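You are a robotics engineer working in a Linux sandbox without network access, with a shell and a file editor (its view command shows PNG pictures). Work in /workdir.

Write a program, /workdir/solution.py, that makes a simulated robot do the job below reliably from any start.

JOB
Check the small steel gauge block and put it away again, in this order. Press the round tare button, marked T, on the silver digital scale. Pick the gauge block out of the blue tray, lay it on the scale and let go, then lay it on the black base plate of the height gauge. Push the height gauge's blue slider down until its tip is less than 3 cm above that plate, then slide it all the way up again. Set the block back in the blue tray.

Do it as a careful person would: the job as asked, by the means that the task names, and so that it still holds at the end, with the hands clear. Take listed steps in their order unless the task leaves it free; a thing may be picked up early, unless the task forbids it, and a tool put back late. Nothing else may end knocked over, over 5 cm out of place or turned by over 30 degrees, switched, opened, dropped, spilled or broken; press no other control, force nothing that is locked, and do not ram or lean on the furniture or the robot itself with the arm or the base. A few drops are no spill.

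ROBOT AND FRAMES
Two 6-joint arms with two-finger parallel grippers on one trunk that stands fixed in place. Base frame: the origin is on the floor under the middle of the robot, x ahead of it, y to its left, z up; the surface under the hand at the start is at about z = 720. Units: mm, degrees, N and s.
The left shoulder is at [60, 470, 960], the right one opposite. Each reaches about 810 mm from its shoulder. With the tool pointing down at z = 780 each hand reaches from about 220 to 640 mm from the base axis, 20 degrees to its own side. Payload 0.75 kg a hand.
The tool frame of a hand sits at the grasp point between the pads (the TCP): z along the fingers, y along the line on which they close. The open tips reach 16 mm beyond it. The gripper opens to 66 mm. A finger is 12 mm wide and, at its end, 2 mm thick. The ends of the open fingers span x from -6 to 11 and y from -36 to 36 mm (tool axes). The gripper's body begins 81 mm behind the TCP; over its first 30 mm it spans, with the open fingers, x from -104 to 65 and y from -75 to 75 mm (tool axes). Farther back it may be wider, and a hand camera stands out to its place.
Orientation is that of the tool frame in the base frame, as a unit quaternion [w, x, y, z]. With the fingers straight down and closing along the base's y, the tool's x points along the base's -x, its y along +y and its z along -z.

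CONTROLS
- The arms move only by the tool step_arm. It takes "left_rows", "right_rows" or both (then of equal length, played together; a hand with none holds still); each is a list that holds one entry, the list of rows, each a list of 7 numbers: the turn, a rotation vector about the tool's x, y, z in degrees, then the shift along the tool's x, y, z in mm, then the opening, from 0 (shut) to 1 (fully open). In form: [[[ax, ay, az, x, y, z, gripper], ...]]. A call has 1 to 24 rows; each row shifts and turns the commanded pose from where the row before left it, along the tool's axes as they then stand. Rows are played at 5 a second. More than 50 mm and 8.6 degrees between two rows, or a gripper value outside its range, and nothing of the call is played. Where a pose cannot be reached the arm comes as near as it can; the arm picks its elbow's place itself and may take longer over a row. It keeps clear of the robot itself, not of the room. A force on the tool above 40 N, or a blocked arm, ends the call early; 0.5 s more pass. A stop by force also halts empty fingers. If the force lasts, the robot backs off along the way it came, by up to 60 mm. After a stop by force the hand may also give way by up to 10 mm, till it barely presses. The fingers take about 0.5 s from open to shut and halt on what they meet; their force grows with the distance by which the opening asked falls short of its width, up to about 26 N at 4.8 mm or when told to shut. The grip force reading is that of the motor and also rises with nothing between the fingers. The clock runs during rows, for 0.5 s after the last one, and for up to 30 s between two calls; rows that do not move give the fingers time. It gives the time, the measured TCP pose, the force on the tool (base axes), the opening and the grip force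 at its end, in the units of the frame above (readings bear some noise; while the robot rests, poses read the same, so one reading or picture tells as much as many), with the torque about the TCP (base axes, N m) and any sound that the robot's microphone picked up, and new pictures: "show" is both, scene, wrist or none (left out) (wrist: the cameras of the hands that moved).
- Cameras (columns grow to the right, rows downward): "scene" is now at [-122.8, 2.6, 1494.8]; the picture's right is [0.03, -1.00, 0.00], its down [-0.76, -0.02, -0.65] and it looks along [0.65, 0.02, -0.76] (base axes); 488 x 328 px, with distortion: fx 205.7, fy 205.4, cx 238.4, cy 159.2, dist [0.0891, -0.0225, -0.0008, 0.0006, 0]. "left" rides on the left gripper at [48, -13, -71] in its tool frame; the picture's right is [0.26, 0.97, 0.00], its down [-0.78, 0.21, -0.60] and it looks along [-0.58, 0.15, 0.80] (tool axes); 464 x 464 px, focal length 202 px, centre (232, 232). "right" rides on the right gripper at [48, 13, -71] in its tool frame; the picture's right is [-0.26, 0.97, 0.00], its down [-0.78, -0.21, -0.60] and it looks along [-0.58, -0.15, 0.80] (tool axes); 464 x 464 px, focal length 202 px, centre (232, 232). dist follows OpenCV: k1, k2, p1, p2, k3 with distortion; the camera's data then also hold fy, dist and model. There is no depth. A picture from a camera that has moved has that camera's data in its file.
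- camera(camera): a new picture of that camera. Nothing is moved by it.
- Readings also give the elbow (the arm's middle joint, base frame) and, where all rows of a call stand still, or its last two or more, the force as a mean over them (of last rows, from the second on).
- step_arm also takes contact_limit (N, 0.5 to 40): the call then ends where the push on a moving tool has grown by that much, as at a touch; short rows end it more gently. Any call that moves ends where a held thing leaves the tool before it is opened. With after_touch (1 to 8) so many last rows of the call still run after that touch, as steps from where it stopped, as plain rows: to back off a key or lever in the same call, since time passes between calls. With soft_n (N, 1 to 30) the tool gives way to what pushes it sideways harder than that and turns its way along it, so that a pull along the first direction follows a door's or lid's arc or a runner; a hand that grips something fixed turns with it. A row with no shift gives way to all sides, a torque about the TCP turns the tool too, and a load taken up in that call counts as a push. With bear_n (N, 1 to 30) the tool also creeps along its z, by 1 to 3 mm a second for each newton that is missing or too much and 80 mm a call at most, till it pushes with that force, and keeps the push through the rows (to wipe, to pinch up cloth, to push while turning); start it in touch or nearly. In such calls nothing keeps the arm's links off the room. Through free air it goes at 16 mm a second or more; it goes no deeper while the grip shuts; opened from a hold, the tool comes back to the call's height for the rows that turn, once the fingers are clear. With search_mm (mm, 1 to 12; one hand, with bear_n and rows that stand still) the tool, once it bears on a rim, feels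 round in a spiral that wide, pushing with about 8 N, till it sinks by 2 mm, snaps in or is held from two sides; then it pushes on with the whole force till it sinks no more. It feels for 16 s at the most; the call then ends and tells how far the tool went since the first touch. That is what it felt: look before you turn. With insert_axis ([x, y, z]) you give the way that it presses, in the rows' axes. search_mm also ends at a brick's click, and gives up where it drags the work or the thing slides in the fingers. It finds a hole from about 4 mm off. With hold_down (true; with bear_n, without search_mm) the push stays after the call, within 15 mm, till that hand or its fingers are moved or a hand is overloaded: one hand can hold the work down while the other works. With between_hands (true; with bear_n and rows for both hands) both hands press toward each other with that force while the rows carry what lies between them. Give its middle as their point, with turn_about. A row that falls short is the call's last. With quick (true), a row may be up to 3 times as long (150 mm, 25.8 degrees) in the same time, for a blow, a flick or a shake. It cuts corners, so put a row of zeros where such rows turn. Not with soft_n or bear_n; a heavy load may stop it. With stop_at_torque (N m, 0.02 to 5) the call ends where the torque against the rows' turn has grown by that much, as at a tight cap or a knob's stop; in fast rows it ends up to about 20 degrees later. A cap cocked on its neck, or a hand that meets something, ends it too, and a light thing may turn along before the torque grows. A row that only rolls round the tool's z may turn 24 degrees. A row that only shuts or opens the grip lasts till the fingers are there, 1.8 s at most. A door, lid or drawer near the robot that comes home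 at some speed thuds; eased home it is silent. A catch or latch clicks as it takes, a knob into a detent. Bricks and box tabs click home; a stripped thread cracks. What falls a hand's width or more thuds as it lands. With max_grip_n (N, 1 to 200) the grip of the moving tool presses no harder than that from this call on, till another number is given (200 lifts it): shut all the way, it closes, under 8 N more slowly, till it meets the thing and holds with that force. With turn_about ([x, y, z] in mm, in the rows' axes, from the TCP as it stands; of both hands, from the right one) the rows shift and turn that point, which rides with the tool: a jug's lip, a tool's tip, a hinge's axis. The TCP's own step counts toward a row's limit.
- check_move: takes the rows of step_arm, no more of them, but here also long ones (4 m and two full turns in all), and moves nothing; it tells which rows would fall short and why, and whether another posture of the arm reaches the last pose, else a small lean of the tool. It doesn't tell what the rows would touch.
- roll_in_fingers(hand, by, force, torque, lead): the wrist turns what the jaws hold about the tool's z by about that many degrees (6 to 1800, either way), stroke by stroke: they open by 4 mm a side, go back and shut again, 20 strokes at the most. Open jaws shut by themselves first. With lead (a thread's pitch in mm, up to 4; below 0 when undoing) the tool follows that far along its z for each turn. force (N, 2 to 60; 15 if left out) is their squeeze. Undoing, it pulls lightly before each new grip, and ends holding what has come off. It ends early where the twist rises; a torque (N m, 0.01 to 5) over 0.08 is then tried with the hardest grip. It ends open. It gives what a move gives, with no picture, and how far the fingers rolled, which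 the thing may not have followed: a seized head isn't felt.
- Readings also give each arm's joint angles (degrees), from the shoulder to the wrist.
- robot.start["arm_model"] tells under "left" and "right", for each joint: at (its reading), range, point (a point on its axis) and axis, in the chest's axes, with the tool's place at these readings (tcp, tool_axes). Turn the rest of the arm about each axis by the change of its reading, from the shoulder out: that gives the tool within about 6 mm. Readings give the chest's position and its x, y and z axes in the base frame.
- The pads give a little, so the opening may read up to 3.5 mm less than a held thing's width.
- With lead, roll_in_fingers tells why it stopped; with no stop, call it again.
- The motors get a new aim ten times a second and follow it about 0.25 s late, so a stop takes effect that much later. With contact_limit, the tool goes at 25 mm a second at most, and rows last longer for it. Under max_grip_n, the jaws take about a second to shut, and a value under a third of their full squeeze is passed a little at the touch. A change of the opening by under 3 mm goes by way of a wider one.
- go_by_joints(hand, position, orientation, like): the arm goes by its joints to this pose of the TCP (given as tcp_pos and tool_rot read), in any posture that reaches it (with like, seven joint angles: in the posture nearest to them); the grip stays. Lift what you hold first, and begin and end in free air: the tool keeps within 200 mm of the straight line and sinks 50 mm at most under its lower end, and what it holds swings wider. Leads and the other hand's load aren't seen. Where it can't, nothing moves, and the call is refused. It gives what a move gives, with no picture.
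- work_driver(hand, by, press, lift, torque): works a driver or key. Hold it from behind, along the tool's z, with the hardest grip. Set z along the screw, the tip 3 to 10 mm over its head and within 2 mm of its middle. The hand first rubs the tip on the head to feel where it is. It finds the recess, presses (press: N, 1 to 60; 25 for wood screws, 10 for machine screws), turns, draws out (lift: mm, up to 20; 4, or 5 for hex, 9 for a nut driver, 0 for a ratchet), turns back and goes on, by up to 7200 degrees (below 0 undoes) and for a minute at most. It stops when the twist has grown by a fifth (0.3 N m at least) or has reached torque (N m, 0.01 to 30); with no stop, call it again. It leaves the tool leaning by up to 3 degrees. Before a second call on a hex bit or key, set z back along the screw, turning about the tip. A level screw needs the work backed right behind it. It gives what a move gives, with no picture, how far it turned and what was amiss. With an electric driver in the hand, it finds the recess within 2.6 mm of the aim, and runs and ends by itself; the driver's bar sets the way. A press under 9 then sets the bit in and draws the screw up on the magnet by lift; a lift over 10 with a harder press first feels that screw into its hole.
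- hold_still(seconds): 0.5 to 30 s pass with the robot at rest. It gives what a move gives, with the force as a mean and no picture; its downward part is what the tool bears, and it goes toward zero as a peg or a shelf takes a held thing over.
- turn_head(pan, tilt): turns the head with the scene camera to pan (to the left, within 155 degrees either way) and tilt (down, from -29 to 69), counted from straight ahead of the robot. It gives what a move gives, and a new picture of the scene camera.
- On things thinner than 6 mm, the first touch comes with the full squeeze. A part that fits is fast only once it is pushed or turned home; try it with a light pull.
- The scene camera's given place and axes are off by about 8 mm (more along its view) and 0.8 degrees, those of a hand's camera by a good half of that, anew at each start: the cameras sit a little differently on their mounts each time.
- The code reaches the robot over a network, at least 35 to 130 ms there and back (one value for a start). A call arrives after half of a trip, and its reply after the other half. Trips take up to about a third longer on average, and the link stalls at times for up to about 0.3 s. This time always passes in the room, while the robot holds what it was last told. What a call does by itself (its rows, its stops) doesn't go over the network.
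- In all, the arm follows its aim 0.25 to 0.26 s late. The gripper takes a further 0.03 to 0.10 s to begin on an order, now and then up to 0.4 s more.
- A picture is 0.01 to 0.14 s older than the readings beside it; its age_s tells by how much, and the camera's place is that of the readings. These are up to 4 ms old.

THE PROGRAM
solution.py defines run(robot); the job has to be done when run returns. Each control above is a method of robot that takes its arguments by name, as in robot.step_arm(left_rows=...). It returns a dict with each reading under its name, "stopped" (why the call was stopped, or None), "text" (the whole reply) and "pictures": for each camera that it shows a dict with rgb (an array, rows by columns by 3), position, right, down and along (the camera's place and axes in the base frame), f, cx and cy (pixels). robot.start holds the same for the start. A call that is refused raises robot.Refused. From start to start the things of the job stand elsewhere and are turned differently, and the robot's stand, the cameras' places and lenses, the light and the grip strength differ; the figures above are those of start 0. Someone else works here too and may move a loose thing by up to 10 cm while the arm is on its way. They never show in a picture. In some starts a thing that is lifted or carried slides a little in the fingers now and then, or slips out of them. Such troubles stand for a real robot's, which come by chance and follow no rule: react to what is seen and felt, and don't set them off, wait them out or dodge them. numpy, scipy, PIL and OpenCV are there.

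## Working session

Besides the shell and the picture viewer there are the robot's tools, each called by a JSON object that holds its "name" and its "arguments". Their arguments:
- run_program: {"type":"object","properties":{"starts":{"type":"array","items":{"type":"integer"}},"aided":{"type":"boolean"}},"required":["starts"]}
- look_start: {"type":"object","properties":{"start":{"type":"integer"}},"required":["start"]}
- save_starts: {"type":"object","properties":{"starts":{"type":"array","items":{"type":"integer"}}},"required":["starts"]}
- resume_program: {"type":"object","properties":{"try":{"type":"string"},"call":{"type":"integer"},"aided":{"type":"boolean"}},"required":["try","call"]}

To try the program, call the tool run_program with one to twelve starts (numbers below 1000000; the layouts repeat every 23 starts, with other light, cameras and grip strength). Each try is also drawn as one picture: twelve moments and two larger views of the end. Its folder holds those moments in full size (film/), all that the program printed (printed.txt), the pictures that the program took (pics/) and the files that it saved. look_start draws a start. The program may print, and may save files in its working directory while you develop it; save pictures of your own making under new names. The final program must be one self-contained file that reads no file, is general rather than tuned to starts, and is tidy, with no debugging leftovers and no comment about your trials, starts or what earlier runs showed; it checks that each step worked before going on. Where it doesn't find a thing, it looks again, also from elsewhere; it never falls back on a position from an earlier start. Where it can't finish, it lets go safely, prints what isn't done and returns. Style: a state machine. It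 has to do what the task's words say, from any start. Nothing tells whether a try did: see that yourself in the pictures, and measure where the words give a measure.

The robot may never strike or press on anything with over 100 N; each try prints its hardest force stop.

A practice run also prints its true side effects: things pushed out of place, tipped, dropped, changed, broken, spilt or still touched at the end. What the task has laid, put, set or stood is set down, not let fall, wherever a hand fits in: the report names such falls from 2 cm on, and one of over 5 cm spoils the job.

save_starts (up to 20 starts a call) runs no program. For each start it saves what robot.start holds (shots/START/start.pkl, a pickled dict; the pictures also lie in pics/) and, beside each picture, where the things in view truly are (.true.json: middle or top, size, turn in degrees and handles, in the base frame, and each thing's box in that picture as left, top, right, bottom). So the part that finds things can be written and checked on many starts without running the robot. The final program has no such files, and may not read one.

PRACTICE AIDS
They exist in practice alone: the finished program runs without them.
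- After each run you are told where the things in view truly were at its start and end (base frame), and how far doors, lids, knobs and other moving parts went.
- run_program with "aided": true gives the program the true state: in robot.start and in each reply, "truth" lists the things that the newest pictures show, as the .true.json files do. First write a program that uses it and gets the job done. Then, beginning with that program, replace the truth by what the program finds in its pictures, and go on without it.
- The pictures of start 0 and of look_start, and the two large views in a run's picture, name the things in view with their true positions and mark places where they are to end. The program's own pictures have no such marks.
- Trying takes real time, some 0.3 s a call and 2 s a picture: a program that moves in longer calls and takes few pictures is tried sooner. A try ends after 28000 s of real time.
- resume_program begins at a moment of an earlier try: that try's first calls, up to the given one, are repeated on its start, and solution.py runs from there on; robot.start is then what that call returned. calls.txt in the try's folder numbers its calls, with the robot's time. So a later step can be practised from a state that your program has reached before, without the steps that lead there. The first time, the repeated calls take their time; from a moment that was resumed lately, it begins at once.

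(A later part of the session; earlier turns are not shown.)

```bash
cd /workdir; cat src/a_head.py src/h_bench.py; cat dev/dbg.py; cat dev/mk.sh
```

```text
"""Tare the scale, weigh and gauge the steel block, and put it back in its tray.

Things are found by fitting wire models of them to the edges in the pictures.  The same fit
tells how the hand really lies to the bench, so the arms' soft joints are made up for at each
look.  Poses are chosen by reach and clearance, and a state machine runs and checks the steps.
"""
import collections
import contextlib
import copy
import enum
import functools
import itertools
import math

import cv2
import numpy as np
from scipy.spatial.transform import Rotation

BENCH = 720.0
EX, EY, EZ = np.eye(3)


# ---------------------------------------------------------------- geometry

def turn(vector):
    """Rotation matrix of a rotation vector in degrees."""
    return cv2.Rodrigues(np.radians(np.asarray(vector, float)))[0]


def turn_vector(rot):
    return Rotation.from_matrix(rot).as_rotvec(degrees=True)


def yawed(angle):
    return turn(angle * EZ)


def wrap(angle, period=360.0):
    return (angle + period / 2) % period - period / 2


def nearest_rotation(matrix):
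    u, _, v = np.linalg.svd(matrix)
    return u @ v


def norm(vector):
    return float(np.linalg.norm(vector))


def span(reach, step):
    return np.arange(-int(reach / step), int(reach / step) + 1) * float(step)


def stages(start, end, step):
    return np.linspace(start, end, 1 + math.ceil(abs(end - start) / step))[1:]


def grid(*axes):
    return np.array(list(itertools.product(*axes)), float)


def axes_of(picture):
    return np.array([picture["right"], picture["down"], picture["along"]], float).T


class Pose:
    """Place and turn of a tool."""

    def __init__(self, place, rot):
        self.place = np.array(place, float)
        self.rot = rot

    def to_world(self, local):
        return np.asarray(local) @ self.rot.T + self.place

    def to_local(self, points):
        return (np.asarray(points) - self.place) @ self.rot

    def shifted(self, vector):
        return Pose(self.place + vector, self.rot)

    def raised(self, height):
        return self.shifted(height * EZ)

    def backed(self, distance):
        return self.shifted(-distance * self.rot[:, 2])

    def line_to(self, other, step, degrees=7.0):
        """Evenly spaced poses on the straight way to another one."""
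        shift, twist = other.place - self.place, turn_vector(other.rot @ self.rot.T)
        count = max(1, math.ceil(norm(shift) / step), math.ceil(norm(twist) / degrees))
        return [Pose(self.place + shift * i / count, turn(twist * i / count) @ self.rot) for i in range(1, count + 1)]


# ---------------------------------------------------------------- what is known of the bench

FINE = (9, 6, 4, 3, 2, 1.5)
# Scores of a fit: enough where the thing is expected, enough anywhere.
FAIR, SURE = 0.34, 0.42
# Proofs of a block: worth a second look, enough where it is expected, enough anywhere.
FAINT, LIKELY, PLAIN = 0.14, 0.23, 0.36


def plane(reach, step):
    return grid(span(reach, step), span(reach, step), [0])


def best_fit(view, tries, spread, level_spread, reaches, others=()):
    """The best (thing, level) that these tries lead to, or (None, None); a steep level is less likely."""
    fits = [view.fit([guess], [spread], level, level_spread, reaches, others) for guess, level in tries]
    return max(((things[0], level) for things, level in fits), default=(None, None),
               key=lambda fit: fit[0].evidence - (norm(fit[1][:2]) / 60) ** 2)


def head_view(picture):
    """The view of the head camera, blind where the robot's own platform is."""
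    eye = np.array(picture["position"], float)
    view = View(picture, axes_of(picture), eye, eye)
    platform = cv2.convexHull(view.pixels(grid((-100, 182), (-620, 620), [835])).astype(np.int32))
    view.clear &= cv2.fillConvexPoly(np.zeros(view.clear.shape, np.uint8), platform, 1) == 0
    return view


def changed_places(before, after, centre):
    """The three places about a centre where two views of the head camera differ most."""
    old, new = (view.channels[0] - np.median(view.channels[0]) for view in (before, after))
    change = np.maximum(np.maximum(new - cv2.dilate(old, None), cv2.erode(old, None) - new), 0)
    places = plane(400, 5) + (centre[0], centre[1], BENCH + 15)
    weights = after.sample(cv2.GaussianBlur(change, (0, 0), 1.5) * after.clear, after.pixels(places))
    weights *= ramp(np.linalg.norm(places - centre, axis=1), 500, 120)
    for _ in range(3):
        place = places[weights.argmax()]
        weights[np.linalg.norm(places - place, axis=1) < 70] = 0
        yield place


class Bench:
    """The things as last seen, and the block with the name of what it lies on."""

    def __init__(self):
        self.things = {}
        self.block = self.support = None
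        self.mistakes = collections.defaultdict(list)

    def all(self, but=None):
        return [thing for name, thing in self.things.items() if name != but]

    def trust(self, name, thing):
        """Lowered for each time that the named thing was taken to be there, and was not."""
        return 0.85 ** sum(norm(place - thing.place) < 25 for place in self.mistakes[name])

    def nearest(self, place):
        return min(self.things, key=lambda name: self.things[name].distance(place))

    @property
    def landmark(self):
        """The name of the thing that the block's place is reckoned from."""
        return self.support or self.nearest(self.block.place)

    def update(self, name, thing):
        if self.block and name == self.landmark:
            old = self.things[name]
            x, y, z = thing.to_world(old.to_local(self.block.place))
            self.block = Thing(self.block.model, x, y, self.block.yaw + thing.yaw - old.yaw, z)
        self.things[name] = thing

    def overview(self, view, name):
        """The best match for a thing on the whole bench, facing the robot and clear of the others; or None."""
        shifts = grid(np.arange(170, 850, 14), span(750, 14), [0])
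        guess = Thing(MODELS[name], 0, 0, 0, travel=self.things[name].travel if name in self.things else 0)
        for other in self.all(but=name):
            shifts = shifts[other.distance(guess.place + shifts) > 40]
        tries, found = view.search(guess, shifts, span(90, 7.5), [view.level], 2, 20, by_surface=True), []
        tries += [t for rough, level in tries for t in view.search(rough, plane(21, 3.5), span(6, 3), [level], 1, 1)]
        for guess, level in tries:
            (thing,), level = view.fit([guess], [(20, 20, 10, 5)], level, (0.5, 0.5, 8), (4, 3, 2, 1.5, 1))
            thing.score = view.proof(thing, level) * self.trust(name, thing)
            found.append(thing)
        return max(found, key=lambda thing: thing.score, default=None)

    def survey(self, view, name):
        """Find a thing near where it was, and the view's level with it; tells whether it was found."""
        guess, others = self.things[name], self.all(but=name)
        like_before, any_level = view.level + plane(3, 3), grid(span(6, 3), span(6, 3), (0, 8))
        tries = [(guess, view.level)]
        for reach, angle, levels in ((42, 6, like_before), (42, 6, any_level), (140, 30, like_before)):
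            tries += view.search(guess, plane(reach, 6), span(angle, 5), levels, 4, 5)
            best, level = best_fit(view, tries, (30, 30, 8, 4), (4, 4, 12), FINE, others)
            if best.score > SURE + 0.06:
                break
            tries = [(best, level)]
        if best.score < SURE or best.seen < (0.15 if norm(best.place - guess.place) < 60 else 0.35):
            return False
        found = {name: best}
        for other in [key for key in self.things if key != name]:
            tries = view.search(self.things[other], plane(54, 6), span(4, 4), [level], 4, 3)
            thing, _ = best_fit(view, tries, (20, 20, 5, 0), (3, 3, 6), FINE, list(found.values()))
            if thing and thing.score > SURE and thing.seen > 0.25:
                found[other] = thing
        things, view.level = view.fit(list(found.values()), [(15, 15, 3, 0)] * len(found), level, (4, 4, 12), FINE[1:])
        if things[0].score < best.score - 0.1:
            found, things, view.level = {name: best}, [best], level
        for key, thing in zip(found, things):
            self.update(key, thing)
        return True

    def track(self, view, thing, reach):
        """The thing found again within reach of where it was, and the view's level with it; or None."""
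        tries = view.search(thing, plane(reach, 2), span(8, 4), [view.level], 2, 4) + [(thing, view.level)]
        others = [other for other in self.all() if other is not thing]
        found, level = best_fit(view, tries, (8, 8, 5, 0), (0.7, 0.7, 4), FINE[2:], others)
        if found.score < FAIR or found.evidence < 0.04 or norm(found.place - thing.place) > reach + 2:
            return None
        view.level = level
        return found

    def measure_slider(self, view):
        """How far the slider is down, from the view of the gauge; None if it doesn't show."""
        gauge = self.things["gauge"]
        guesses = [gauge.moved(dtravel=travel - gauge.travel) for travel in np.arange(-3, STROKE + 4, 3)]
        guesses.sort(key=lambda guess: -view.rate(guess, plane(8, 2), view.level, 3).max())
        tilts = view.level + grid(span(4, 2), span(4, 2), [0])
        tries = [(guess, view.level) for guess in guesses[:3]]
        tries += [t for guess in guesses[:2] for t in view.search(guess, plane(12, 3), span(3, 3), tilts, 3, 2)]
        found, level = best_fit(view, tries, (10, 10, 4, 6), (3, 3, 6), FINE[1:])
        expected = norm(found.place - gauge.place) < 15 and abs(found.travel - gauge.travel) < 9
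        if found.score < (FAIR if expected else SURE):
            return None
        view.level = level
        self.update("gauge", found)
        return found.travel

    def sightings(self, view, guess, shifts):
        """Blocks like the guess that the view may show at these shifts, scored by their proof."""
        if not len(shifts):
            return
        turns = np.arange(0, guess.model.symmetry, 10)
        for rough, level in view.search(guess, shifts, turns, [view.level], 2, 8, by_surface=True):
            (block,), level = view.fit([rough], [(5, 5, 8, 0)], level, (0, 0, 2), FINE[2:], self.all())
            block.score = view.block_proof(block, level, self.all()) * self.trust("block", block)
            yield block

    def leaning_sightings(self, view, centre, shifts):
        """Blocks that may lean on a thing, each as the flat one that the fingers can take it for."""
        places = centre * (1, 1, 0) + BENCH * EZ + shifts
        shifts = shifts[self.lies_on(None, places) & (self.room(places + PAN_TOP * EZ) < 20)]
        for twist, model in LEANING.items():
            for block in self.sightings(view, Thing(model, centre[0], centre[1], 0), shifts):
                if self.room(block.to_world(model.half * (1, 0, 1))) < 1:
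                    yield block.score, Thing(BLOCK, *block.to_world(-4 * EX)[:2], block.yaw + twist), None

    def spot_block(self, view, centre, reach, least):
        """Take the clearest block about a place, lying on anything in any way, if its proof is at least that."""
        rest, shifts, found = view.apart_from(self.all()), plane(reach, 3), [(0, None, None)]
        for support, model in itertools.product([*self.things, None], BLOCK_LIES):
            guess = Thing(model, centre[0], centre[1], 0, BENCH + (TOPS[support][0][2] if support else 0))
            found += [(block.score * (1 if model is BLOCK else 0.85), block, support)
                      for block in self.sightings(rest, guess, shifts[self.lies_on(support, guess.place + shifts)])]
        if all(score < PLAIN for score, _, _ in found):
            found += self.leaning_sightings(rest, centre, shifts)
        score, block, support = max(found, key=lambda option: option[0])
        if score >= least:
            self.block, self.support = block, support
            block.score = score
        return score >= least

    def find_block(self, view):
        """Look for the block where it was, which needs little proof, and else all about; tells whether it shows."""
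        rest, centre = view.apart_from(self.all()), self.block.place
        block = self.track(rest, self.block, 14)
        if not (block and block.evidence > 0.07 and rest.likeness(block)[0] > 0.4
                and self.lies_on(self.support, block.place)):
            return self.spot_block(view, centre, 130, (LIKELY + PLAIN) / 2)
        proof = rest.block_proof(block, rest.level, self.all())
        if proof > PLAIN or not self.spot_block(view, centre, 130, max(PLAIN, proof + 0.15)):
            self.block, view.level = block, rest.level
        return True

    def forget_block(self):
        self.mistakes["block"].append(self.block.place)
        self.block = None

    def room(self, points):
        return np.min([thing.distance(points) for thing in self.all()], axis=0)

    def lies_on(self, support, places, areas=TOPS):
        if support is None:
            return self.room(places + 2 * EZ) > 4
        centre, half = areas[support]
        return (np.abs(self.things[support].to_local(places) - centre)[..., :2] < half).all(-1)
import sys as _sys
_N=[0]
def _wrap(cls,name,after):
    f=getattr(cls,name)
    def g(self,*a,**k):
        pre=(dict(self.things),self.block,self.support,a[0].level.copy()) if cls is Bench else None
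        t0=_tm.process_time(); r=f(self,*a,**k); after(self,a,r,pre,_tm.process_time()-t0); return r
    setattr(cls,name,g)
_V=[]
def _enc(t): return None if t is None else ([k for k,m in list(MODELS.items())+list(enumerate(BLOCK_LIES+list(LEANING.values()))) if m is t.model][0],*t.place,t.yaw,t.travel)
def _shot(kind):
    def after(b,a,r,pre,dt):
        if kind=='tr' and a[1].model in BLOCK_LIES+list(LEANING.values()): return
        if kind=='sb' and not r and _sys._getframe(3).f_code.co_name=='g' and _sys._getframe(2).f_code.co_name=='find_block': return
        v=a[0]; _N[0]+=1; tag=f'{_N[0]:02d}{kind}'
        t={'sv':lambda:b.things[a[1]],'tr':lambda:r,'sl':lambda:b.things['gauge'],'fb':lambda:b.block,'sb':lambda:b.block,'ov':lambda:r}[kind]()
        ok=bool(r) if isinstance(r,(bool,np.bool_)) else r is not None
        say(' ',tag,'OK' if ok else 'FAIL',*((_enc(t)[0],t.score,t.seen,t.place,t.yaw,t.travel) if t and ok else ()),'lv',v.level,b.support if kind in('fb','sb') else '',f'{dt:.1f}s')
        things=b.all()+[b.block]
        if kind=='tr' and r: things=[x for x in things if x is not a[1]]+[r]
        if kind=='ov': things=[r]
        _draw(v,things,tag)
        _V.append(dict(tag=tag,rgb=v.rgb,f=v.f,centre=v.centre,rot=v.rot,eye=v.eye,pivot=v.pivot,clear=np.packbits(v.clear),level=pre[3],things={k:_enc(t) for k,t in pre[0].items()},block=_enc(pre[1]),support=pre[2],
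            args=[_enc(x) if isinstance(x,Thing) else x for x in a[1:]],result=_enc(t) if ok else None,level_after=v.level,call=len(_R.log)-1))
    return after
for _n,_k in (('survey','sv'),('track','tr'),('measure_slider','sl'),('find_block','fb'),('spot_block','sb'),('overview','ov')): _wrap(Bench,_n,_shot(_k))
def _st(h,a,r,pre,dt):
    R=h.reply; s=h.side; x=[l for l in R['text'].split('\n') if not l.startswith(('t:','left_','right_','chest','head','left joints','right joints','stops so far'))]
    say(f'   #{len(_R.log)-1}',s[0],R['t'],len(a[0]),h.pose.place,'miss',(h.pose.place-a[0][-1].place) if a[0] else '','F',R[s+'_contact_force'],'w',h.width,R[s+'_finger_force'],'j',R[s+'_joint angles'][1],*[l[:130] for l in x])
_wrap(Hand,'follow',_st)
for _n in ('find','tare','pick','drag','lay','check','tip','slide_down','slide_up','clear','recover','seek_block'):
    def _mk(n):
        f=getattr(Job,n)
        def g(self):
            say('==',n,self.step,'call',len(_R.log)-1)
            try: return f(self)
            except Trouble as e: say('!!',str(e)); raise
        setattr(Job,n,g)
    _mk(_n)
for _n in ('plan_press','plan_pull','plan_fork'):
    def _mk(n):
        f=globals()[n]
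        def g(*a):
            t0=_tm.process_time(); r=f(*a); say(' ',n,r[0].side,*r[1:],f'{_tm.process_time()-t0:.1f}s'); return r
        globals()[n]=g
    _mk(_n)
_best=Carries.best
def _g(c,b):
    r=_best(c,b)
    if b is c.bench.block: say('  carry',r[0],r[1] and r[1].side,*r[2:])
    return r
Carries.best=_g
_sink=Hand.sink
def _f(h,goal,*a,**k):
    r=_sink(h,goal,*a,**k); say('  sink',r,'miss',h.pose.place-goal.place); return r
Hand.sink=_f
_cp=changed_places
def changed_places(before,after,centre):
    r=list(_cp(before,after,centre)); _N[0]+=1; say('  %02dch'%_N[0],centre,'->',*r)
    old, new = (view.channels[0] - np.median(view.channels[0]) for view in (before, after))
    change = cv2.GaussianBlur(np.maximum(np.maximum(new - cv2.dilate(old, None), cv2.erode(old, None) - new), 0),(0,0),1.5)
    im=cv2.resize(np.vstack([after.rgb[:,:,::-1],np.dstack([np.clip(change*2500,0,255).astype(np.uint8)]*3)]),None,fx=2,fy=2)
    for i,p in enumerate(r):
        u=after.pixels(p)
        for dy in(0,after.height): cv2.circle(im,(int(u[0]*2),int((u[1]+dy)*2)),16,[(0,255,0),(0,255,255),(0,0,255)][i],1)
    cv2.imwrite('%02dch.jpg'%_N[0],im); _pk.dump([(dict(rgb=v.rgb,f=v.f,cx=v.centre[0]+.5,cy=v.centre[1]+.5),v.rot,v.eye,v.clear) for v in(before,after)]+[centre],open('%02dch.pkl'%_N[0],'wb'))
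    return r
def run(robot):
    global _R
    _R=Rec(robot)
    try: Job(_R).run()
    finally:
        for n,k,r in _R.log[1:]: r.pop('pictures',None)
        _R.dump(); _pk.dump(_V,open('views.pkl','wb'))
cd /workdir
if [ "$1" = final ]; then cat src/*.py > solution.py; else cat src/*.py dev/rec.py dev/dbg.py > solution.py; fi
python -c "exec(open('solution.py').read())"
```

```bash
cd /workdir; cat src/f_arm.py src/g_hand.py src/e_camera.py
```

```text
# ---------------------------------------------------------------- reach and clearance

UPPER_ARM, FOREARM, HAND_LENGTH, FULL_OPENING = 305.8, 300.0, 199.8, 66.0
TOOL_ON_WRIST = np.array([[0, 0, 1], [0, 1, 0], [-1, 0, 0]], float)
PAD = np.array([4.7, 0, 12.0])
FINGERTIP = np.array([4.7, 0, 16.0])
TIP_CORNERS = np.array([(-0.5, 0, 16), (10.2, 0, 16)])
PLATFORM = Thing(Model([np.zeros(0, EDGE)], [((-125, 0, 420), (300, 620, 415), 0)]), 0, 0, 0, 0)
CLUTTER_TOP = BENCH + 32


def pointing(heading, tilt, roll=0):
    """Tool axes with the fingers down, then swung out by tilt toward the heading."""
    return yawed(heading) @ turn(-tilt * EY) @ np.diag([-1.0, 1, -1]) @ yawed(roll)


@functools.lru_cache(maxsize=None)
def hand_points(opening):
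    """Points all over the outside of a hand, in the tool frame."""
    sections = np.array([[(-0.5, 0, 16), (-0.5, 2, 16), (10, 0, 16), (10, 2, 16)],
                         [(-19, 4, -38), (-19, 22, -38), (22, 3, -38), (22, 27, -38)],
                         [(-26, 4, -80), (-26, 32, -80), (26, 4, -80), (26, 32, -80)]])
    finger = np.vstack([*np.linspace(sections[0], sections[1], 7), *np.linspace(sections[1], sections[2], 4)[1:]])
    finger = finger + opening / 2 * EY
    return np.vstack([finger, finger * (1, -1, 1), grid((38, 52, 65), (-25, 0, 25), (-58, -75, -95)),
                      grid(span(34, 17), span(75, 15), [-81]), grid((-34, 34), span(75, 25), [-111]),
                      grid((-104, -87, -70, -52), span(34, 17), [-100]), grid([-104], (-30, 0, 30), (-130, -160)),
                      grid((-45, 45), (-45, 45), (-140, -170, -200, -230))])


def clearances(points, things, floor):
    return np.min([points[:, 2] - floor] + [thing.distance(points) for thing in [PLATFORM, *things]], axis=0)


class Arm:
    """Joints here are heading, slopes of upper arm and forearm, and the wrist's twist, bend and roll."""

    def __init__(self, side):
        self.shoulder = np.array([60.0, 470.0 if side == "left" else -470.0, 960.0])

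    def joints(self, pose):
        way = pose.backed(HAND_LENGTH).place - self.shoulder
        reach = norm(way)
        heading, slope = math.degrees(math.atan2(way[1], way[0])), math.degrees(math.asin(way[2] / reach))
        above, below = (math.degrees(math.acos(np.clip((a * a + reach * reach - b * b) / (2 * a * reach), -1, 1)))
                        for a, b in ((UPPER_ARM, FOREARM), (FOREARM, UPPER_ARM)))
        hand = turn((slope - below) * EY) @ yawed(-heading) @ pose.rot @ TOOL_ON_WRIST.T
        wrist = (math.atan2(hand[1, 0], -hand[2, 0]), math.acos(np.clip(hand[0, 0], -1, 1)),
                 math.atan2(hand[0, 1], hand[0, 2]))
        return np.array([heading, slope + above, slope - below, *np.degrees(wrist)])

    def elbow_and_wrist(self, joints):
        elbow = self.shoulder + UPPER_ARM * yawed(joints[0]) @ turn(-joints[1] * EY) @ EX
        return elbow, elbow + FOREARM * yawed(joints[0]) @ turn(-joints[2] * EY) @ EX

    def pose(self, joints):
        heading, _, slope, twist, bend, roll = joints
        rot = yawed(heading) @ turn(-slope * EY) @ turn(twist * EX) @ turn(bend * EY) @ turn(roll * EX)
        return Pose(self.elbow_and_wrist(joints)[1] + HAND_LENGTH * rot[:, 0], rot @ TOOL_ON_WRIST)

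    @staticmethod
    def spare(joints):
        """Degrees left to the nearest joint limit or straight joint."""
        heading, upper, fore, twist, bend, roll = joints
        return min(130 - abs(heading), upper - 9.5, (upper - fore - 20) / 2, 155 - upper + fore,
                   170 - abs(twist), bend - 12, 123 - bend, 170 - abs(roll))

    def swing(self, start, end, step):
        """Poses from one to another with all joints turning evenly."""
        first, last = self.joints(start), self.joints(end)
        count = max(len(start.line_to(end, 0.8 * step)), math.ceil(np.abs(last - first).max() / 6))
        return [self.pose(joints) for joints in np.linspace(first, last, count + 1)[1:]]

    def within_reach(self, pose):
        """The pose drawn in level toward the shoulder as far as needed."""
        way = pose.backed(HAND_LENGTH).place - self.shoulder
        excess = norm(way[:2]) - math.sqrt(max(565 ** 2 - way[2] ** 2, 0))
        return pose.shifted(-max(excess, 0) * way * (1, 1, 0) / norm(way[:2]))


# ---------------------------------------------------------------- a hand

class Trouble(Exception):
    """A step did not go as it should."""


class Hand:
    """One arm and gripper; its poses are the readings set right by the level of its last look."""

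    def __init__(self, robot, side):
        self.robot, self.side = robot, side
        self.arm = Arm(side)
        self.level = np.zeros(3)
        self.opening = FULL_OPENING
        self.laden = False
        self.mishaps = []
        self.note(robot.start)
        self.mount = Mount(robot.start["pictures"][side], self.read)

    def note(self, reply):
        self.reply = reply
        w, x, y, z = reply[f"{self.side}_tool_rot"]
        self.read = Pose(reply[f"{self.side}_tcp_pos"], Rotation.from_quat([x, y, z, w]).as_matrix())
        self.width = reply[f"{self.side}_grip_width"]
        self.finger_force = reply[f"{self.side}_finger_force"]
        self.upward_force = reply[f"{self.side}_contact_force"][2]
        self.clicked = "click" in str(reply.get("heard"))

    @property
    def pose(self):
        return Pose(self.read.place + self.level[2] * EZ, turn(self.level * (1, 1, 0)) @ self.read.rot)

    def as_read(self, pose):
        return Pose(pose.place - self.level[2] * EZ, turn(self.level * (-1, -1, 0)) @ pose.rot)

    def joints(self, pose):
        return self.arm.joints(self.as_read(pose))

    def follow(self, path, rest=1, **options):
        """Play a path of poses, then some rows at rest; returns why it was cut short, or None."""
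        poses = [self.read] + [self.as_read(pose) for pose in path]
        steps = [[*turn_vector(a.rot.T @ b.rot), *a.to_local(b.place)] for a, b in zip(poses, poses[1:])]
        rows = [[*map(float, step), self.opening / FULL_OPENING] for step in steps + [[0] * 6] * rest]
        for first in range(0, len(rows), 24):
            self.note(self.robot.step_arm(**{f"{self.side}_rows": [rows[first:first + 24]]}, **options))
            if self.reply["stopped"]:
                break
        return self.reply["stopped"]

    def move(self, path, rest=1):
        stopped = self.follow(path, rest)
        if self.laden and self.width < 5:
            raise Trouble("the block slipped out of the fingers")
        if stopped:
            raise Trouble(f"the {self.side} arm was stopped: {stopped}")

    def settle(self, pose, across, upright=6.0, step=25):
        """Go straight to a pose, and correct until the readings are that near to it."""
        for _ in range(6):
            miss, twist = pose.place - self.pose.place, turn_vector(pose.rot @ self.pose.rot.T)
            if norm(miss[:2]) < across and abs(miss[2]) < upright and norm(twist) < 2.5:
                return
            self.move(self.pose.line_to(pose, step))
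        if norm(pose.place - self.pose.place) > across + upright + 6:
            raise Trouble(f"the {self.side} hand did not get to its place")

    def sink(self, goal, beyond, push, click=False):
        """Sink in short steps on the upright line through the goal, and at most that far beyond it.

        Ends at a touch: when the force has grown by push, the tool stays behind its command, or it clicks.
        Returns how far the tool then trails its command, or None if it met nothing.
        """
        trail, free = 0.0, 6.0
        while (left := self.pose.place[2] - goal.place[2]) > -beyond:
            aim = goal.raised(left - np.clip(left / 2, 2.5, 6))
            self.move([aim])
            short = self.pose.place[2] - aim.place[2]
            trail = max(short + (trail if short > 1 else 0), 0) if self.upward_force > 2 else 0
            if self.upward_force > free + push or trail > push + (1 if left < 4 else 12) or (click and self.clicked):
                return trail
            if short < 1 and left > 6:
                free = max(free, self.upward_force)
        return None

    def ease(self, trail):
        """Take the press off what the tool bears on."""
        self.move([self.pose.raised(trail + 3)])

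    def set_opening(self, opening):
        self.opening = opening
        self.follow([], rest=4)

    def picture(self):
        self.follow([], show="wrist")
        return self.reply["pictures"][self.side]

    def measure_mount(self):
        self.mount.measure(self.picture(), self.width)

    def view(self):
        picture = self.picture()
        view = View(picture, self.read.rot @ self.mount.rot, self.read.to_world(self.mount.eye), self.read.place,
                    self.mount.blind(picture, self.width, self.laden))
        view.level = self.level
        return view

    def outline(self, pose, opening):
        """Points on the hand and along the underside of the forearm."""
        elbow, wrist = self.arm.elbow_and_wrist(self.arm.joints(pose))
        return np.vstack([pose.to_world(hand_points(round(opening))), np.linspace(elbow, wrist, 8) - 45 * EZ])

    def strain(self, poses, things, opening):
        """How ill these working poses suit the arm: 0 is at ease, infinite is out of the question."""
        spare = min(self.arm.spare(self.joints(pose)) for pose in poses)
        if spare < 1:
            return math.inf
        room = math.inf
        for pose in poses:
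            points = self.outline(pose, opening)
            far = np.linalg.norm(pose.to_local(points) * (1, 0, 1) - FINGERTIP, axis=1)
            room = min(room, (clearances(points, things, BENCH) * 80 / np.clip(far, 1, 80))[far > 25].min())
        if room < 4:
            return math.inf
        return (max(10 - spare, 0) / 5) ** 2 + (max(25 - room, 0) / 10) ** 2 + self.reluctance(poses[0])

    def reluctance(self, pose):
        """The cost of a pose like those in which things have gone wrong more than once."""
        count = sum(ramp(norm(turn_vector(pose.rot @ old.rot.T)), 14, 7) * ramp(norm(pose.place - old.place), 220, 150)
                    for old in self.mishaps)
        return 1.5 * max(count - 1, 0) if count < 5 else math.inf

    def route(self, goal, things):
        """The most direct way to a pose that keeps clear of the things."""
        start, step = self.pose, 25 if self.laden else 42
        tall = max(things, key=lambda thing: thing.model.edges["at"][:, 2].max(), default=PLATFORM)

        def room(pose):
            return clearances(self.outline(pose, max(self.opening, self.width)), things, CLUTTER_TOP).min()

        def via(pose, back, height):
            away = (pose.place - tall.place) * (1, 1, 0)
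            return self.arm.within_reach(pose.raised(height - pose.place[2]).shifted(back * away / max(norm(away), 1)))

        def margin(path):
            joints = np.array([self.joints(pose) for pose in [start] + path])
            if np.abs(np.diff(joints, axis=0)).max() > 25:
                return -math.inf
            if min(map(self.arm.spare, joints)) < min(self.arm.spare(joints[0]), 0):
                return -math.inf
            return min(room(pose) - min(25, *(r - 2 + 0.25 * norm(pose.place - end.place) for end, r in ends))
                       for pose in path)

        def paths(first):
            yield line(first, goal)
            detours = sorted(itertools.product((0, 30, 80, 160, 290), (0, 60, 130)), key=sum)
            for floor, (lift, back) in itertools.product((max(first.place[2], goal.place[2]), BENCH), detours):
                a, b = (via(end, back, max(end.place[2], floor) + lift) for end in (first, goal))
                for legs, middle in ((line, line), (line, swing), (swing, swing)):
                    yield legs(first, a) + middle(a, b) + legs(b, goal)

        line, swing = (functools.partial(way, step=step) for way in (Pose.line_to, self.arm.swing))
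        ends = [(start, room(start)), (goal, room(goal))]
        way_out = line(start, start.backed(90))
        best, best_margin = None, -12
        for path in itertools.chain(paths(start), (way_out + path for path in paths(way_out[-1]))):
            found = margin(path)
            if found >= 0:
                return path
            if found > best_margin:
                best, best_margin = path, found
        if best is None:
            self.mishaps.append(goal)
            raise Trouble(f"there is no clear way for the {self.side} hand")
        return best

    def travel(self, goal, things):
        path = self.route(goal, things)
        self.move([pose for a, b in zip([self.pose] + path, path) for pose in a.line_to(b, 48, 8.4)])
        self.settle(goal, 10, 12)


# ---------------------------------------------------------------- the hand cameras

def finger_outline(width, eye):
    """The outline of both fingers as a hand camera sees it, in the tool frame."""
    parts = []
    for side in (1, -1):
        corners = np.array([(-16.1, 4.2, -30), (-0.5, 0, 16), (10, 0, 16), (15.5, 15.7, -15)])
        corners = (corners + (width / 2 + 0.15) * EY) * (1, side, 1)
        for start, end, count in zip(corners, corners[1:], (16, 5, 12)):
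            at = start + np.outer((np.arange(count) + 0.5) / count, end - start)
            parts.append(edge_points(at, (end - start) / norm(end - start), at - corners.mean(0),
                                     eye - at, eye - at, DARK, True))
    return Model(parts, [])


class Mount:
    """Where a camera sits on its hand, in the tool frame."""

    FINGER_HULLS = ([(-1, -1, 17), (11, -1, 17), (11, 3, 17), (-26, 4, -55), (-26, 30, -55), (19, 22, -28),
                     (19, 3, -28)],
                    [(19, 3, -24), (19, 28, -24), (26, 3, -42), (26, 32, -42), (-26, 4, -55), (-26, 32, -55),
                     (-26, 4, -80), (-26, 32, -80), (22, 4, -78), (22, 32, -78)])

    def __init__(self, picture, pose):
        self.rot = nearest_rotation(pose.rot.T @ axes_of(picture))
        self.eye = pose.to_local(picture["position"])
        self.given = self.rot, self.eye, self.eye
        self.score = 0.0

    def measure(self, picture, width):
        """Take the camera's turn and place from the open fingers, if this picture shows them best."""
        view = View(picture, *self.given)
        guess = Thing(finger_outline(width, view.eye), 0, 0, 0, 0)
        shifts = grid(span(12, 1.5), span(12, 1.5), [0])
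        tries = view.search(guess, shifts, [0], grid([0], [0], span(12, 3)), 3, 8)
        fits = [view.fit([g], [(6, 6, 0.4, 0)], level, (0.4, 0.4, 6), (5, 3, 2, 1.5, 1.5)) for g, level in tries]
        (fingers,), level = max(fits, key=lambda fit: fit[0][0].score, default=([guess], None))
        if fingers.score > max(self.score, 0.4):
            rot, eye = view.camera(level)
            self.rot, self.eye, self.score = yawed(-fingers.yaw) @ rot, fingers.to_local(eye), fingers.score

    def blind(self, picture, width, laden):
        """The pixels that the fingers and their load cover."""
        hulls = [(np.array(hull) + width / 2 * EY) * (1, side, 1) for hull in self.FINGER_HULLS for side in (1, -1)]
        if laden:
            hulls.append(PAD + grid((-22, 22), (-width / 2 - 2, width / 2 + 2), (-14, 14)))
        mask = np.zeros(np.shape(picture["rgb"])[:2], np.uint8)
        for hull in hulls:
            local = (hull - self.eye) @ self.rot
            pixels = picture["f"] * local[:, :2] / np.maximum(local[:, 2:], 2) + (picture["cx"], picture["cy"])
            cv2.fillConvexPoly(mask, cv2.convexHull(pixels.astype(np.int32)), 1)
        return cv2.dilate(mask, np.ones((5, 5))) > 0
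```

```bash
cd /workdir; cat src/i_plan.py; cat dev/ed.py dev/sum.py
```

```text
# ---------------------------------------------------------------- choosing poses

TILTS = (8, 14, 20, 25, 30, 36, 42)
TIP_GAP = 3.5
SLIDE = 70.0
LOW_ENOUGH = 26.0
FORK_OPENING = 30.0
LOOK = 130.0
# How the block is held: its model, the tool's tilt, quarter turns, opening and height over the planned one.
Grip = collections.namedtuple("Grip", "model tilt quarter opening height")
# How the fingers straddle the slider's tab: their heading from the gauge's, their tilt and their roll.
Fork = collections.namedtuple("Fork", "bearing tilt roll")


def grip_pose(place, heading, tilt):
    """The pads over a place on a level surface, with the fingertips just clear of it."""
    rot = pointing(heading, tilt)
    pose = Pose(place - rot @ PAD, rot)
    return pose.raised(place[2] + TIP_GAP - pose.to_world(TIP_CORNERS)[:, 2].min())


def touch_pose(point, heading, tilt):
    """The foremost corner of the shut fingers on a point."""
    rot = pointing(heading, tilt)
    return Pose(point - rot @ (TIP_CORNERS[1] - 1.5 * EX), rot)


def button_pose(scale, heading, tilt):
    return touch_pose(scale.to_world(BUTTON), heading, tilt)


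def drag_pose(block, heading, tilt, share):
    """A fingertip on the block's top, that share of the way from its middle to its near edge."""
    half, back = block.model.half, yawed(heading - block.yaw) @ -EX
    edge = back / np.abs(back / half).max()
    return touch_pose(block.to_world(half * (0, 0, 2) + share * edge), heading, tilt)


def fork_pose(gauge, travel, bearing, tilt, roll):
    """The fingers above and below the slider's tab, when it is that far down."""
    rot = pointing(gauge.yaw + bearing, tilt, roll)
    tab = gauge.to_world(TAB - 2 * EY - travel * EZ)
    return Pose(tab - rot @ (FINGERTIP - 7 * EZ), rot)


def tip_height(travel):
    """How far the gauge's tip is above its plate when the slider is that far down."""
    return TIP[2] - travel - PLATE_TOP


def fork_play(tilt):
    """How far the forked fingers move from the middle before one of them meets the tab."""
    pitch = math.radians(abs(90 - tilt))
    return (FORK_OPENING / 2 - 10 * math.sin(pitch)) / math.cos(pitch) - TAB_HALF[2]


def lifting_tilt(hand, gauge, travel, bearing, roll, slope):
    """The fork's tilt at that travel for a given slope of the upper arm.

    Far out the shoulder can hold the slider's weight but not raise it, so the wrist does the lifting.
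    """
    tilts = np.arange(110, 45, -8)
    slopes = [hand.joints(fork_pose(gauge, travel, bearing, tilt, roll))[1] for tilt in tilts]
    return float(np.interp(slope, np.maximum.accumulate(slopes), tilts))


def wrist_cost(hand, pose):
    twist, _, roll = hand.joints(pose)[3:]
    return (twist / 120) ** 2 + (roll / 120) ** 2


def cheapest(options, what):
    """The option, a tuple that begins with its cost, that costs least."""
    best = min(options, key=lambda option: option[0], default=(math.inf,))
    if best[0] == math.inf:
        raise Trouble(f"no hand can get at {what}")
    return best


def vantage_cost(hand, bench, pose):
    """What it takes to look from a pose; a thing last seen from afar may stand nearer than it seemed."""
    room = bench.room(hand.outline(pose, FULL_OPENING)).min()
    return math.inf if room < 30 else hand.strain([pose], bench.all(), FULL_OPENING) + 6 * ramp(room, 48, 30)


def vantages(hand, bench, pose, distance):
    """Costs and poses, about that far off a working pose, from which the hand's camera sees it."""
    for back, up in ((1, 0), (0.7, 0.4), (0.4, 0.7), (0, 0.9), (0.6, 0), (0, 0.6)):
        vantage = pose.backed(back * distance).raised(up * distance)
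        yield vantage_cost(hand, bench, vantage) + 3 * (1 - back), vantage


def work_cost(hand, bench, way, opening):
    """The strain of a way that begins at a working pose; infinite too if the hand cannot look there first."""
    cost = hand.strain(way, bench.all(), opening)
    in_sight = cost < math.inf and any(option[0] < math.inf for option in vantages(hand, bench, way[0], LOOK))
    return cost if in_sight else math.inf


def plan_press(hands, bench):
    """Hand, heading and tilt for the tare button."""
    def options():
        for hand, tilt, heading in itertools.product(hands, TILTS, span(120, 15)):
            pose = button_pose(bench.things["scale"], heading, tilt)
            cost = hand.strain([pose.raised(-8), pose.raised(45)], bench.all(but="scale"), 0)
            yield cost + (tilt / 25) ** 2 + wrist_cost(hand, pose), hand, heading, tilt

    return cheapest(options(), "the tare button")[1:]


def tip_room(bench, pose, opening):
    """How near the fingers pass to a wall on their way down to a pose."""
    points = hand_points(round(opening))
    points = pose.to_world(points[points[:, 2] > -30])
    floor = points[:, 2].min()
    points = np.vstack([points + height * EZ for height in range(0, 40, 6)])
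    return clearances(points[points[:, 2] > floor + 7], bench.all(), 0).min()


def grip_cost(hand, bench, pose, opening):
    """What it takes to bring the open fingers down to a pose, with no wall at or between them, nor the button."""
    room = tip_room(bench, pose, opening)
    between = pose.to_world(PAD + np.outer(span(opening / 2, 2), EY))
    if room < 6 or clearances(between, bench.all(), 0).min() < 2:
        return math.inf
    tips = pose.to_world(grid((-1, 10), (-opening / 2 - 1, opening / 2 + 1), [16]))
    button = np.linalg.norm(tips - bench.things["scale"].to_world(BUTTON), axis=1).min()
    if button < 14:
        return math.inf
    return work_cost(hand, bench, [pose, pose.raised(45)], opening) + 4 * ramp(room, 10, 6) + 4 * ramp(button, 24, 14)


def hidden_share(hand, bench, block, pose):
    """How much of the block the things hide from the hand's camera at a pose."""
    points = block.to_world(grid((-1, 0, 1), (-1, 0, 1), [2]) * block.model.half)
    return np.any([thing.hides(points, pose.to_world(hand.mount.eye)) for thing in bench.all()], axis=0).mean()


def grasp_options(hand, bench, block, tilt):
    """Ways to grip the block: cost, quarter turns from its long axis, opening."""
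    for quarter in range(4):
        pose = grip_pose(block.place, block.yaw + 90 * quarter, tilt)
        if hand.arm.spare(hand.joints(pose)) > 1 and hidden_share(hand, bench, block, pose.raised(16)) < 0.2:
            for play in (24, 14):
                opening = 2 * block.model.half[1 - quarter % 2] + play
                cost = grip_cost(hand, bench, pose, opening) + wrist_cost(hand, pose)
                yield cost + 0.6 * (quarter % 2) + (24 - play) / 8, quarter, opening


def lay_options(hand, bench, name, tilt, quarter, opening):
    """Ways to lay the block on a thing: cost, place on the thing, heading."""
    thing, (centre, half) = bench.things[name], BEDS[name]
    free_x, free_y = np.subtract(half, 26)
    toward = thing.place - hand.arm.shoulder
    headings = math.degrees(math.atan2(toward[1], toward[0])) + span(60, 20)
    if name == "tray":
        headings = thing.yaw + 90 * quarter + np.array([0, 180, 20, -20, 160, 200, 90, 270])
    for shift, heading in itertools.product(grid(span(free_x, free_x / 2), span(free_y, free_y / 2), [0]), headings):
        pose = grip_pose(thing.to_world(centre + shift), heading, tilt)
        askew = abs(wrap(heading - 90 * quarter - thing.yaw, 180)) / 20 if name == "tray" else 0
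        under_tip = 3 * ramp(norm((centre + shift - TIP)[:2]), 34, 20) if name == "gauge" else 0
        cost = (norm(shift) / 50) ** 2 + askew + under_tip + wrist_cost(hand, pose)
        yield cost, pose, centre + shift, heading


def plan_lay(hand, bench, name, tilt, quarter, opening):
    """The best way to lay the block on a thing: cost, place on the thing, heading."""
    best = (math.inf, None, None)
    for cost, pose, spot, heading in sorted(lay_options(hand, bench, name, tilt, quarter, opening), key=lambda o: o[0]):
        if cost < best[0]:
            cost += grip_cost(hand, bench, pose, opening)
            if cost < best[0]:
                best = cost, spot, heading
    return best


class Carries:
    """The ways to carry the block to the named thing; the first of the hands is preferred."""

    def __init__(self, hands, bench, name):
        self.hands, self.bench = hands, bench
        self.lay_cost = functools.cache(lambda hand, *grip: plan_lay(hand, bench, name, *grip)[0])

    def best(self, block):
        """Cost, hand, tilt, quarter turns and opening with which the block can be both picked and laid."""
        options = [(math.inf, None, None, None, None)]
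        for (rank, hand), tilt in itertools.product(enumerate(self.hands), TILTS):
            cost, *grip = min(grasp_options(hand, self.bench, block, tilt), default=(math.inf,))
            if cost < math.inf:
                cost += self.lay_cost(hand, tilt, *grip) + (tilt / 35) ** 2 + 6 * rank
                options.append((cost, hand, tilt, *grip))
        return min(options, key=lambda option: option[0])


def free_shifts(bench, distance):
    """The shifts of that length which the block can make on what it lies on."""
    block = bench.block
    ring = block.to_world(grid(span(1, 0.5), span(1, 1), [0]) * block.model.half + 8 * EZ)
    for angle in bench.things[bench.landmark].yaw + np.arange(0, 360, 22.5):
        shift = distance * yawed(angle) @ EX
        room = [clearances(ring + share * shift, bench.all(), 0).min() for share in np.linspace(0, 1, 9)]
        if min(room) > min(room[0], 2) - 2 and bench.lies_on(bench.support, block.place + shift, BEDS):
            yield shift


def plan_pull(hands, bench, rounds):
    """Hand, touch and shift for a fingertip on the block, from the first list of (cost, shift) that allows one."""
    block = bench.block

    def way_cost(hand, way):
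        cost = work_cost(hand, bench, way, 0)
        return cost if cost == math.inf else cost + 12 * ramp(min(tip_room(bench, p, 0) for p in way), 8, -1) ** 2

    def touches():
        styles = [(tilt, 0) for tilt in (3, *TILTS)] + [(TILTS[-1], 0.55)]
        for (rank, hand), (tilt, share), heading in itertools.product(enumerate(hands), styles, span(140, 20)):
            pose = drag_pose(block, heading, tilt, share)
            way = [pose, pose.raised(12), pose.raised(12).backed(45)]
            cost = way_cost(hand, way) + wrist_cost(hand, pose) + (tilt / 30) ** 2 + 3 * share + 3 * rank
            yield cost + 8 * hidden_share(hand, bench, block, way[-1]), hand, (heading, tilt, share)

    def options(shift_cost, shift):
        for cost, hand, touch in best_touches if shift_cost < math.inf else ():
            way = [drag_pose(block, *touch).shifted(shift * i / 3) for i in (3, 2, 1)]
            yield cost + shift_cost + way_cost(hand, way), hand, touch, shift

    best_touches = sorted(touches(), key=lambda touch: touch[0])[:12]
    for shifts in rounds:
        if found := [option for shift in shifts for option in options(*shift) if option[0] < math.inf]:
            break
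    return cheapest(found, "the block")[1:]


def plan_drag(hands, bench, name):
    """The pull that drags the block to where it can be picked up and carried to the named thing."""
    carries = Carries(hands, bench, name)
    return plan_pull(hands, bench, ([(carries.best(bench.block.moved(*shift[:2]))[0], shift)
                                     for shift in free_shifts(bench, distance)] for distance in (32, 55, 85, 125)))


def plan_tip(hands, bench):
    """The pull that tips a standing block onto a broad face, toward the middle of what it stands on."""
    block, middle = bench.block, bench.things[bench.support].to_world(BEDS[bench.support][0])
    shifts = [side * (block.model.half[2] + 10) * yawed(block.yaw) @ EY for side in (1, -1)]
    return plan_pull(hands, bench, [[(norm(block.place + shift - middle) / 5, shift) for shift in shifts]])


def bed_cost(hand, bench, name):
    """What it takes a hand to lay the block on a thing, with the grip that suits it best."""
    return min(plan_lay(hand, bench, name, tilt, 0, 44)[0] + (tilt / 35) ** 2 for tilt in TILTS[::2])


def rank_hands(hands, bench):
    """The hands, with the one first that best reaches all three places of the block."""
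    return sorted(hands, key=lambda hand: sum(min(bed_cost(hand, bench, name), 50) for name in BEDS))


def plan_fork(hands, bench):
    """Hand, and bearing, tilt and roll, for pushing the slider down and lifting it again."""
    gauge = bench.things["gauge"]

    def strain(hand, travel, *style):
        pose = fork_pose(gauge, travel, *style)
        things = bench.all(but="gauge") + [gauge.moved(dtravel=travel - gauge.travel)]
        return hand.strain([pose, pose.backed(70)], things, 50)

    def options():
        for hand, bearing, tilt, roll in itertools.product(hands, range(0, 101, 10), (55, 62, 70, 78), (90, -90)):
            cost = sum(strain(hand, travel, bearing, tilt, roll) for travel in (SLIDE + 12, -12))
            if cost < math.inf:
                lowest = fork_pose(gauge, SLIDE - 5, bearing, tilt, roll)
                last_tilt = lifting_tilt(hand, gauge, -15, bearing, roll, hand.joints(lowest)[1])
                cost += strain(hand, -15, bearing, last_tilt, roll) + wrist_cost(hand, lowest) / 2
                yield cost + ((tilt - 72) / 15) ** 2 + ((bearing - 50) / 60) ** 2, hand, Fork(bearing, tilt, roll)

    return cheapest(options(), "the slider")[1:]


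def plan_glance(hands, bench, place, tried):
    """Hand and pose from which to look for the block about a place, other than from the tried directions."""
    options = [(math.inf, None, None)]
    for (rank, hand), tilt, heading in itertools.product(enumerate(hands), TILTS[::2], span(90, 30)):
        pose = grip_pose(place, heading, tilt)
        cost = vantage_cost(hand, bench, pose.backed(LOOK)) + wrist_cost(hand, pose)
        cost += sum(6 * ramp(norm(pose.backed(200).place - old.backed(200).place), 120, 0) for old in tried)
        cost += 8 * hidden_share(hand, bench, Thing(BLOCK, place[0], place[1], 0, place[2]), pose.backed(LOOK))
        options.append((cost + (tilt / 25) ** 2 + 3 * rank, hand, pose))
    return min(options, key=lambda option: option[0])[1:]
def sub(f,a,b):
    f='/workdir/src/'+f+'.py' if '/' not in f else f
    s=open(f).read(); assert s.count(a)==1,(f,a,s.count(a)); open(f,'w').write(s.replace(a,b))
def between(f,a,b,new):
    f='/workdir/src/'+f+'.py' if '/' not in f else f
    s=open(f).read(); assert s.count(a)==1,(f,a,s.count(a)); i=s.index(a); j=s.index(b,i+1) if b else len(s); open(f,'w').write(s[:i]+new+s[j:])
import sys,glob,re,numpy as np
for d in sorted(glob.glob(f'/workdir/runs/{sys.argv[1]}_*'),key=lambda s:int(s.split('start')[-1])):
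    try: T=open(d+'/trace.txt').read().split('\n')
    except Exception: print(d,'no trace'); continue
    out=[];st='';mx={};t=0
    for l in T:
        if l.startswith('=='):
            st=l.split()[1]
            if st not in('recover',): out.append('|'+{'slide_down':'DN','slide_up':'UP','seek_block':'seek'}.get(st,st))
        elif l.startswith('!!'): out.append('!!'+l[3:50]+'!!')
        elif (m:=re.match(r'\s+(\d+)(\w\w) (OK|FAIL)(?: (\S+) (\S+))?',l)):
            ok=m[3]=='OK'
            if not ok: out.append(f'{m[1]}{m[2]}X')
            elif m[4]=="lv": pass
            elif len(sys.argv)>2 or float(m[5])<(0.3 if m[2]=="sb" else 0.45) or (m[4] in '12'): out.append(f'{m[1]}{m[2]}{"" if m[4] not in "12" else "L"+m[4]}{m[5][1:4]}')
        elif (m:=re.match(r'\s+sink (\S+) miss \[(.*)\]',l)): out.append('s%+.0f'%eval(m[2])[2]+('n' if m[1]=='None' else ''))
        elif (m:=re.search(r'#\d+ . (\S+) .*F \[(.*?)\]',l)):
            t=float(m[1]); F=np.linalg.norm(eval(m[2]))
            if F>34: out.append(f'F{F:.0f}')
            if 'heard' in l and 'click' not in l: out.append(l[l.index('heard'):][:30])
    print(d.split('/')[-1],f'{t:.0f}s',' '.join(out)[:900])
```

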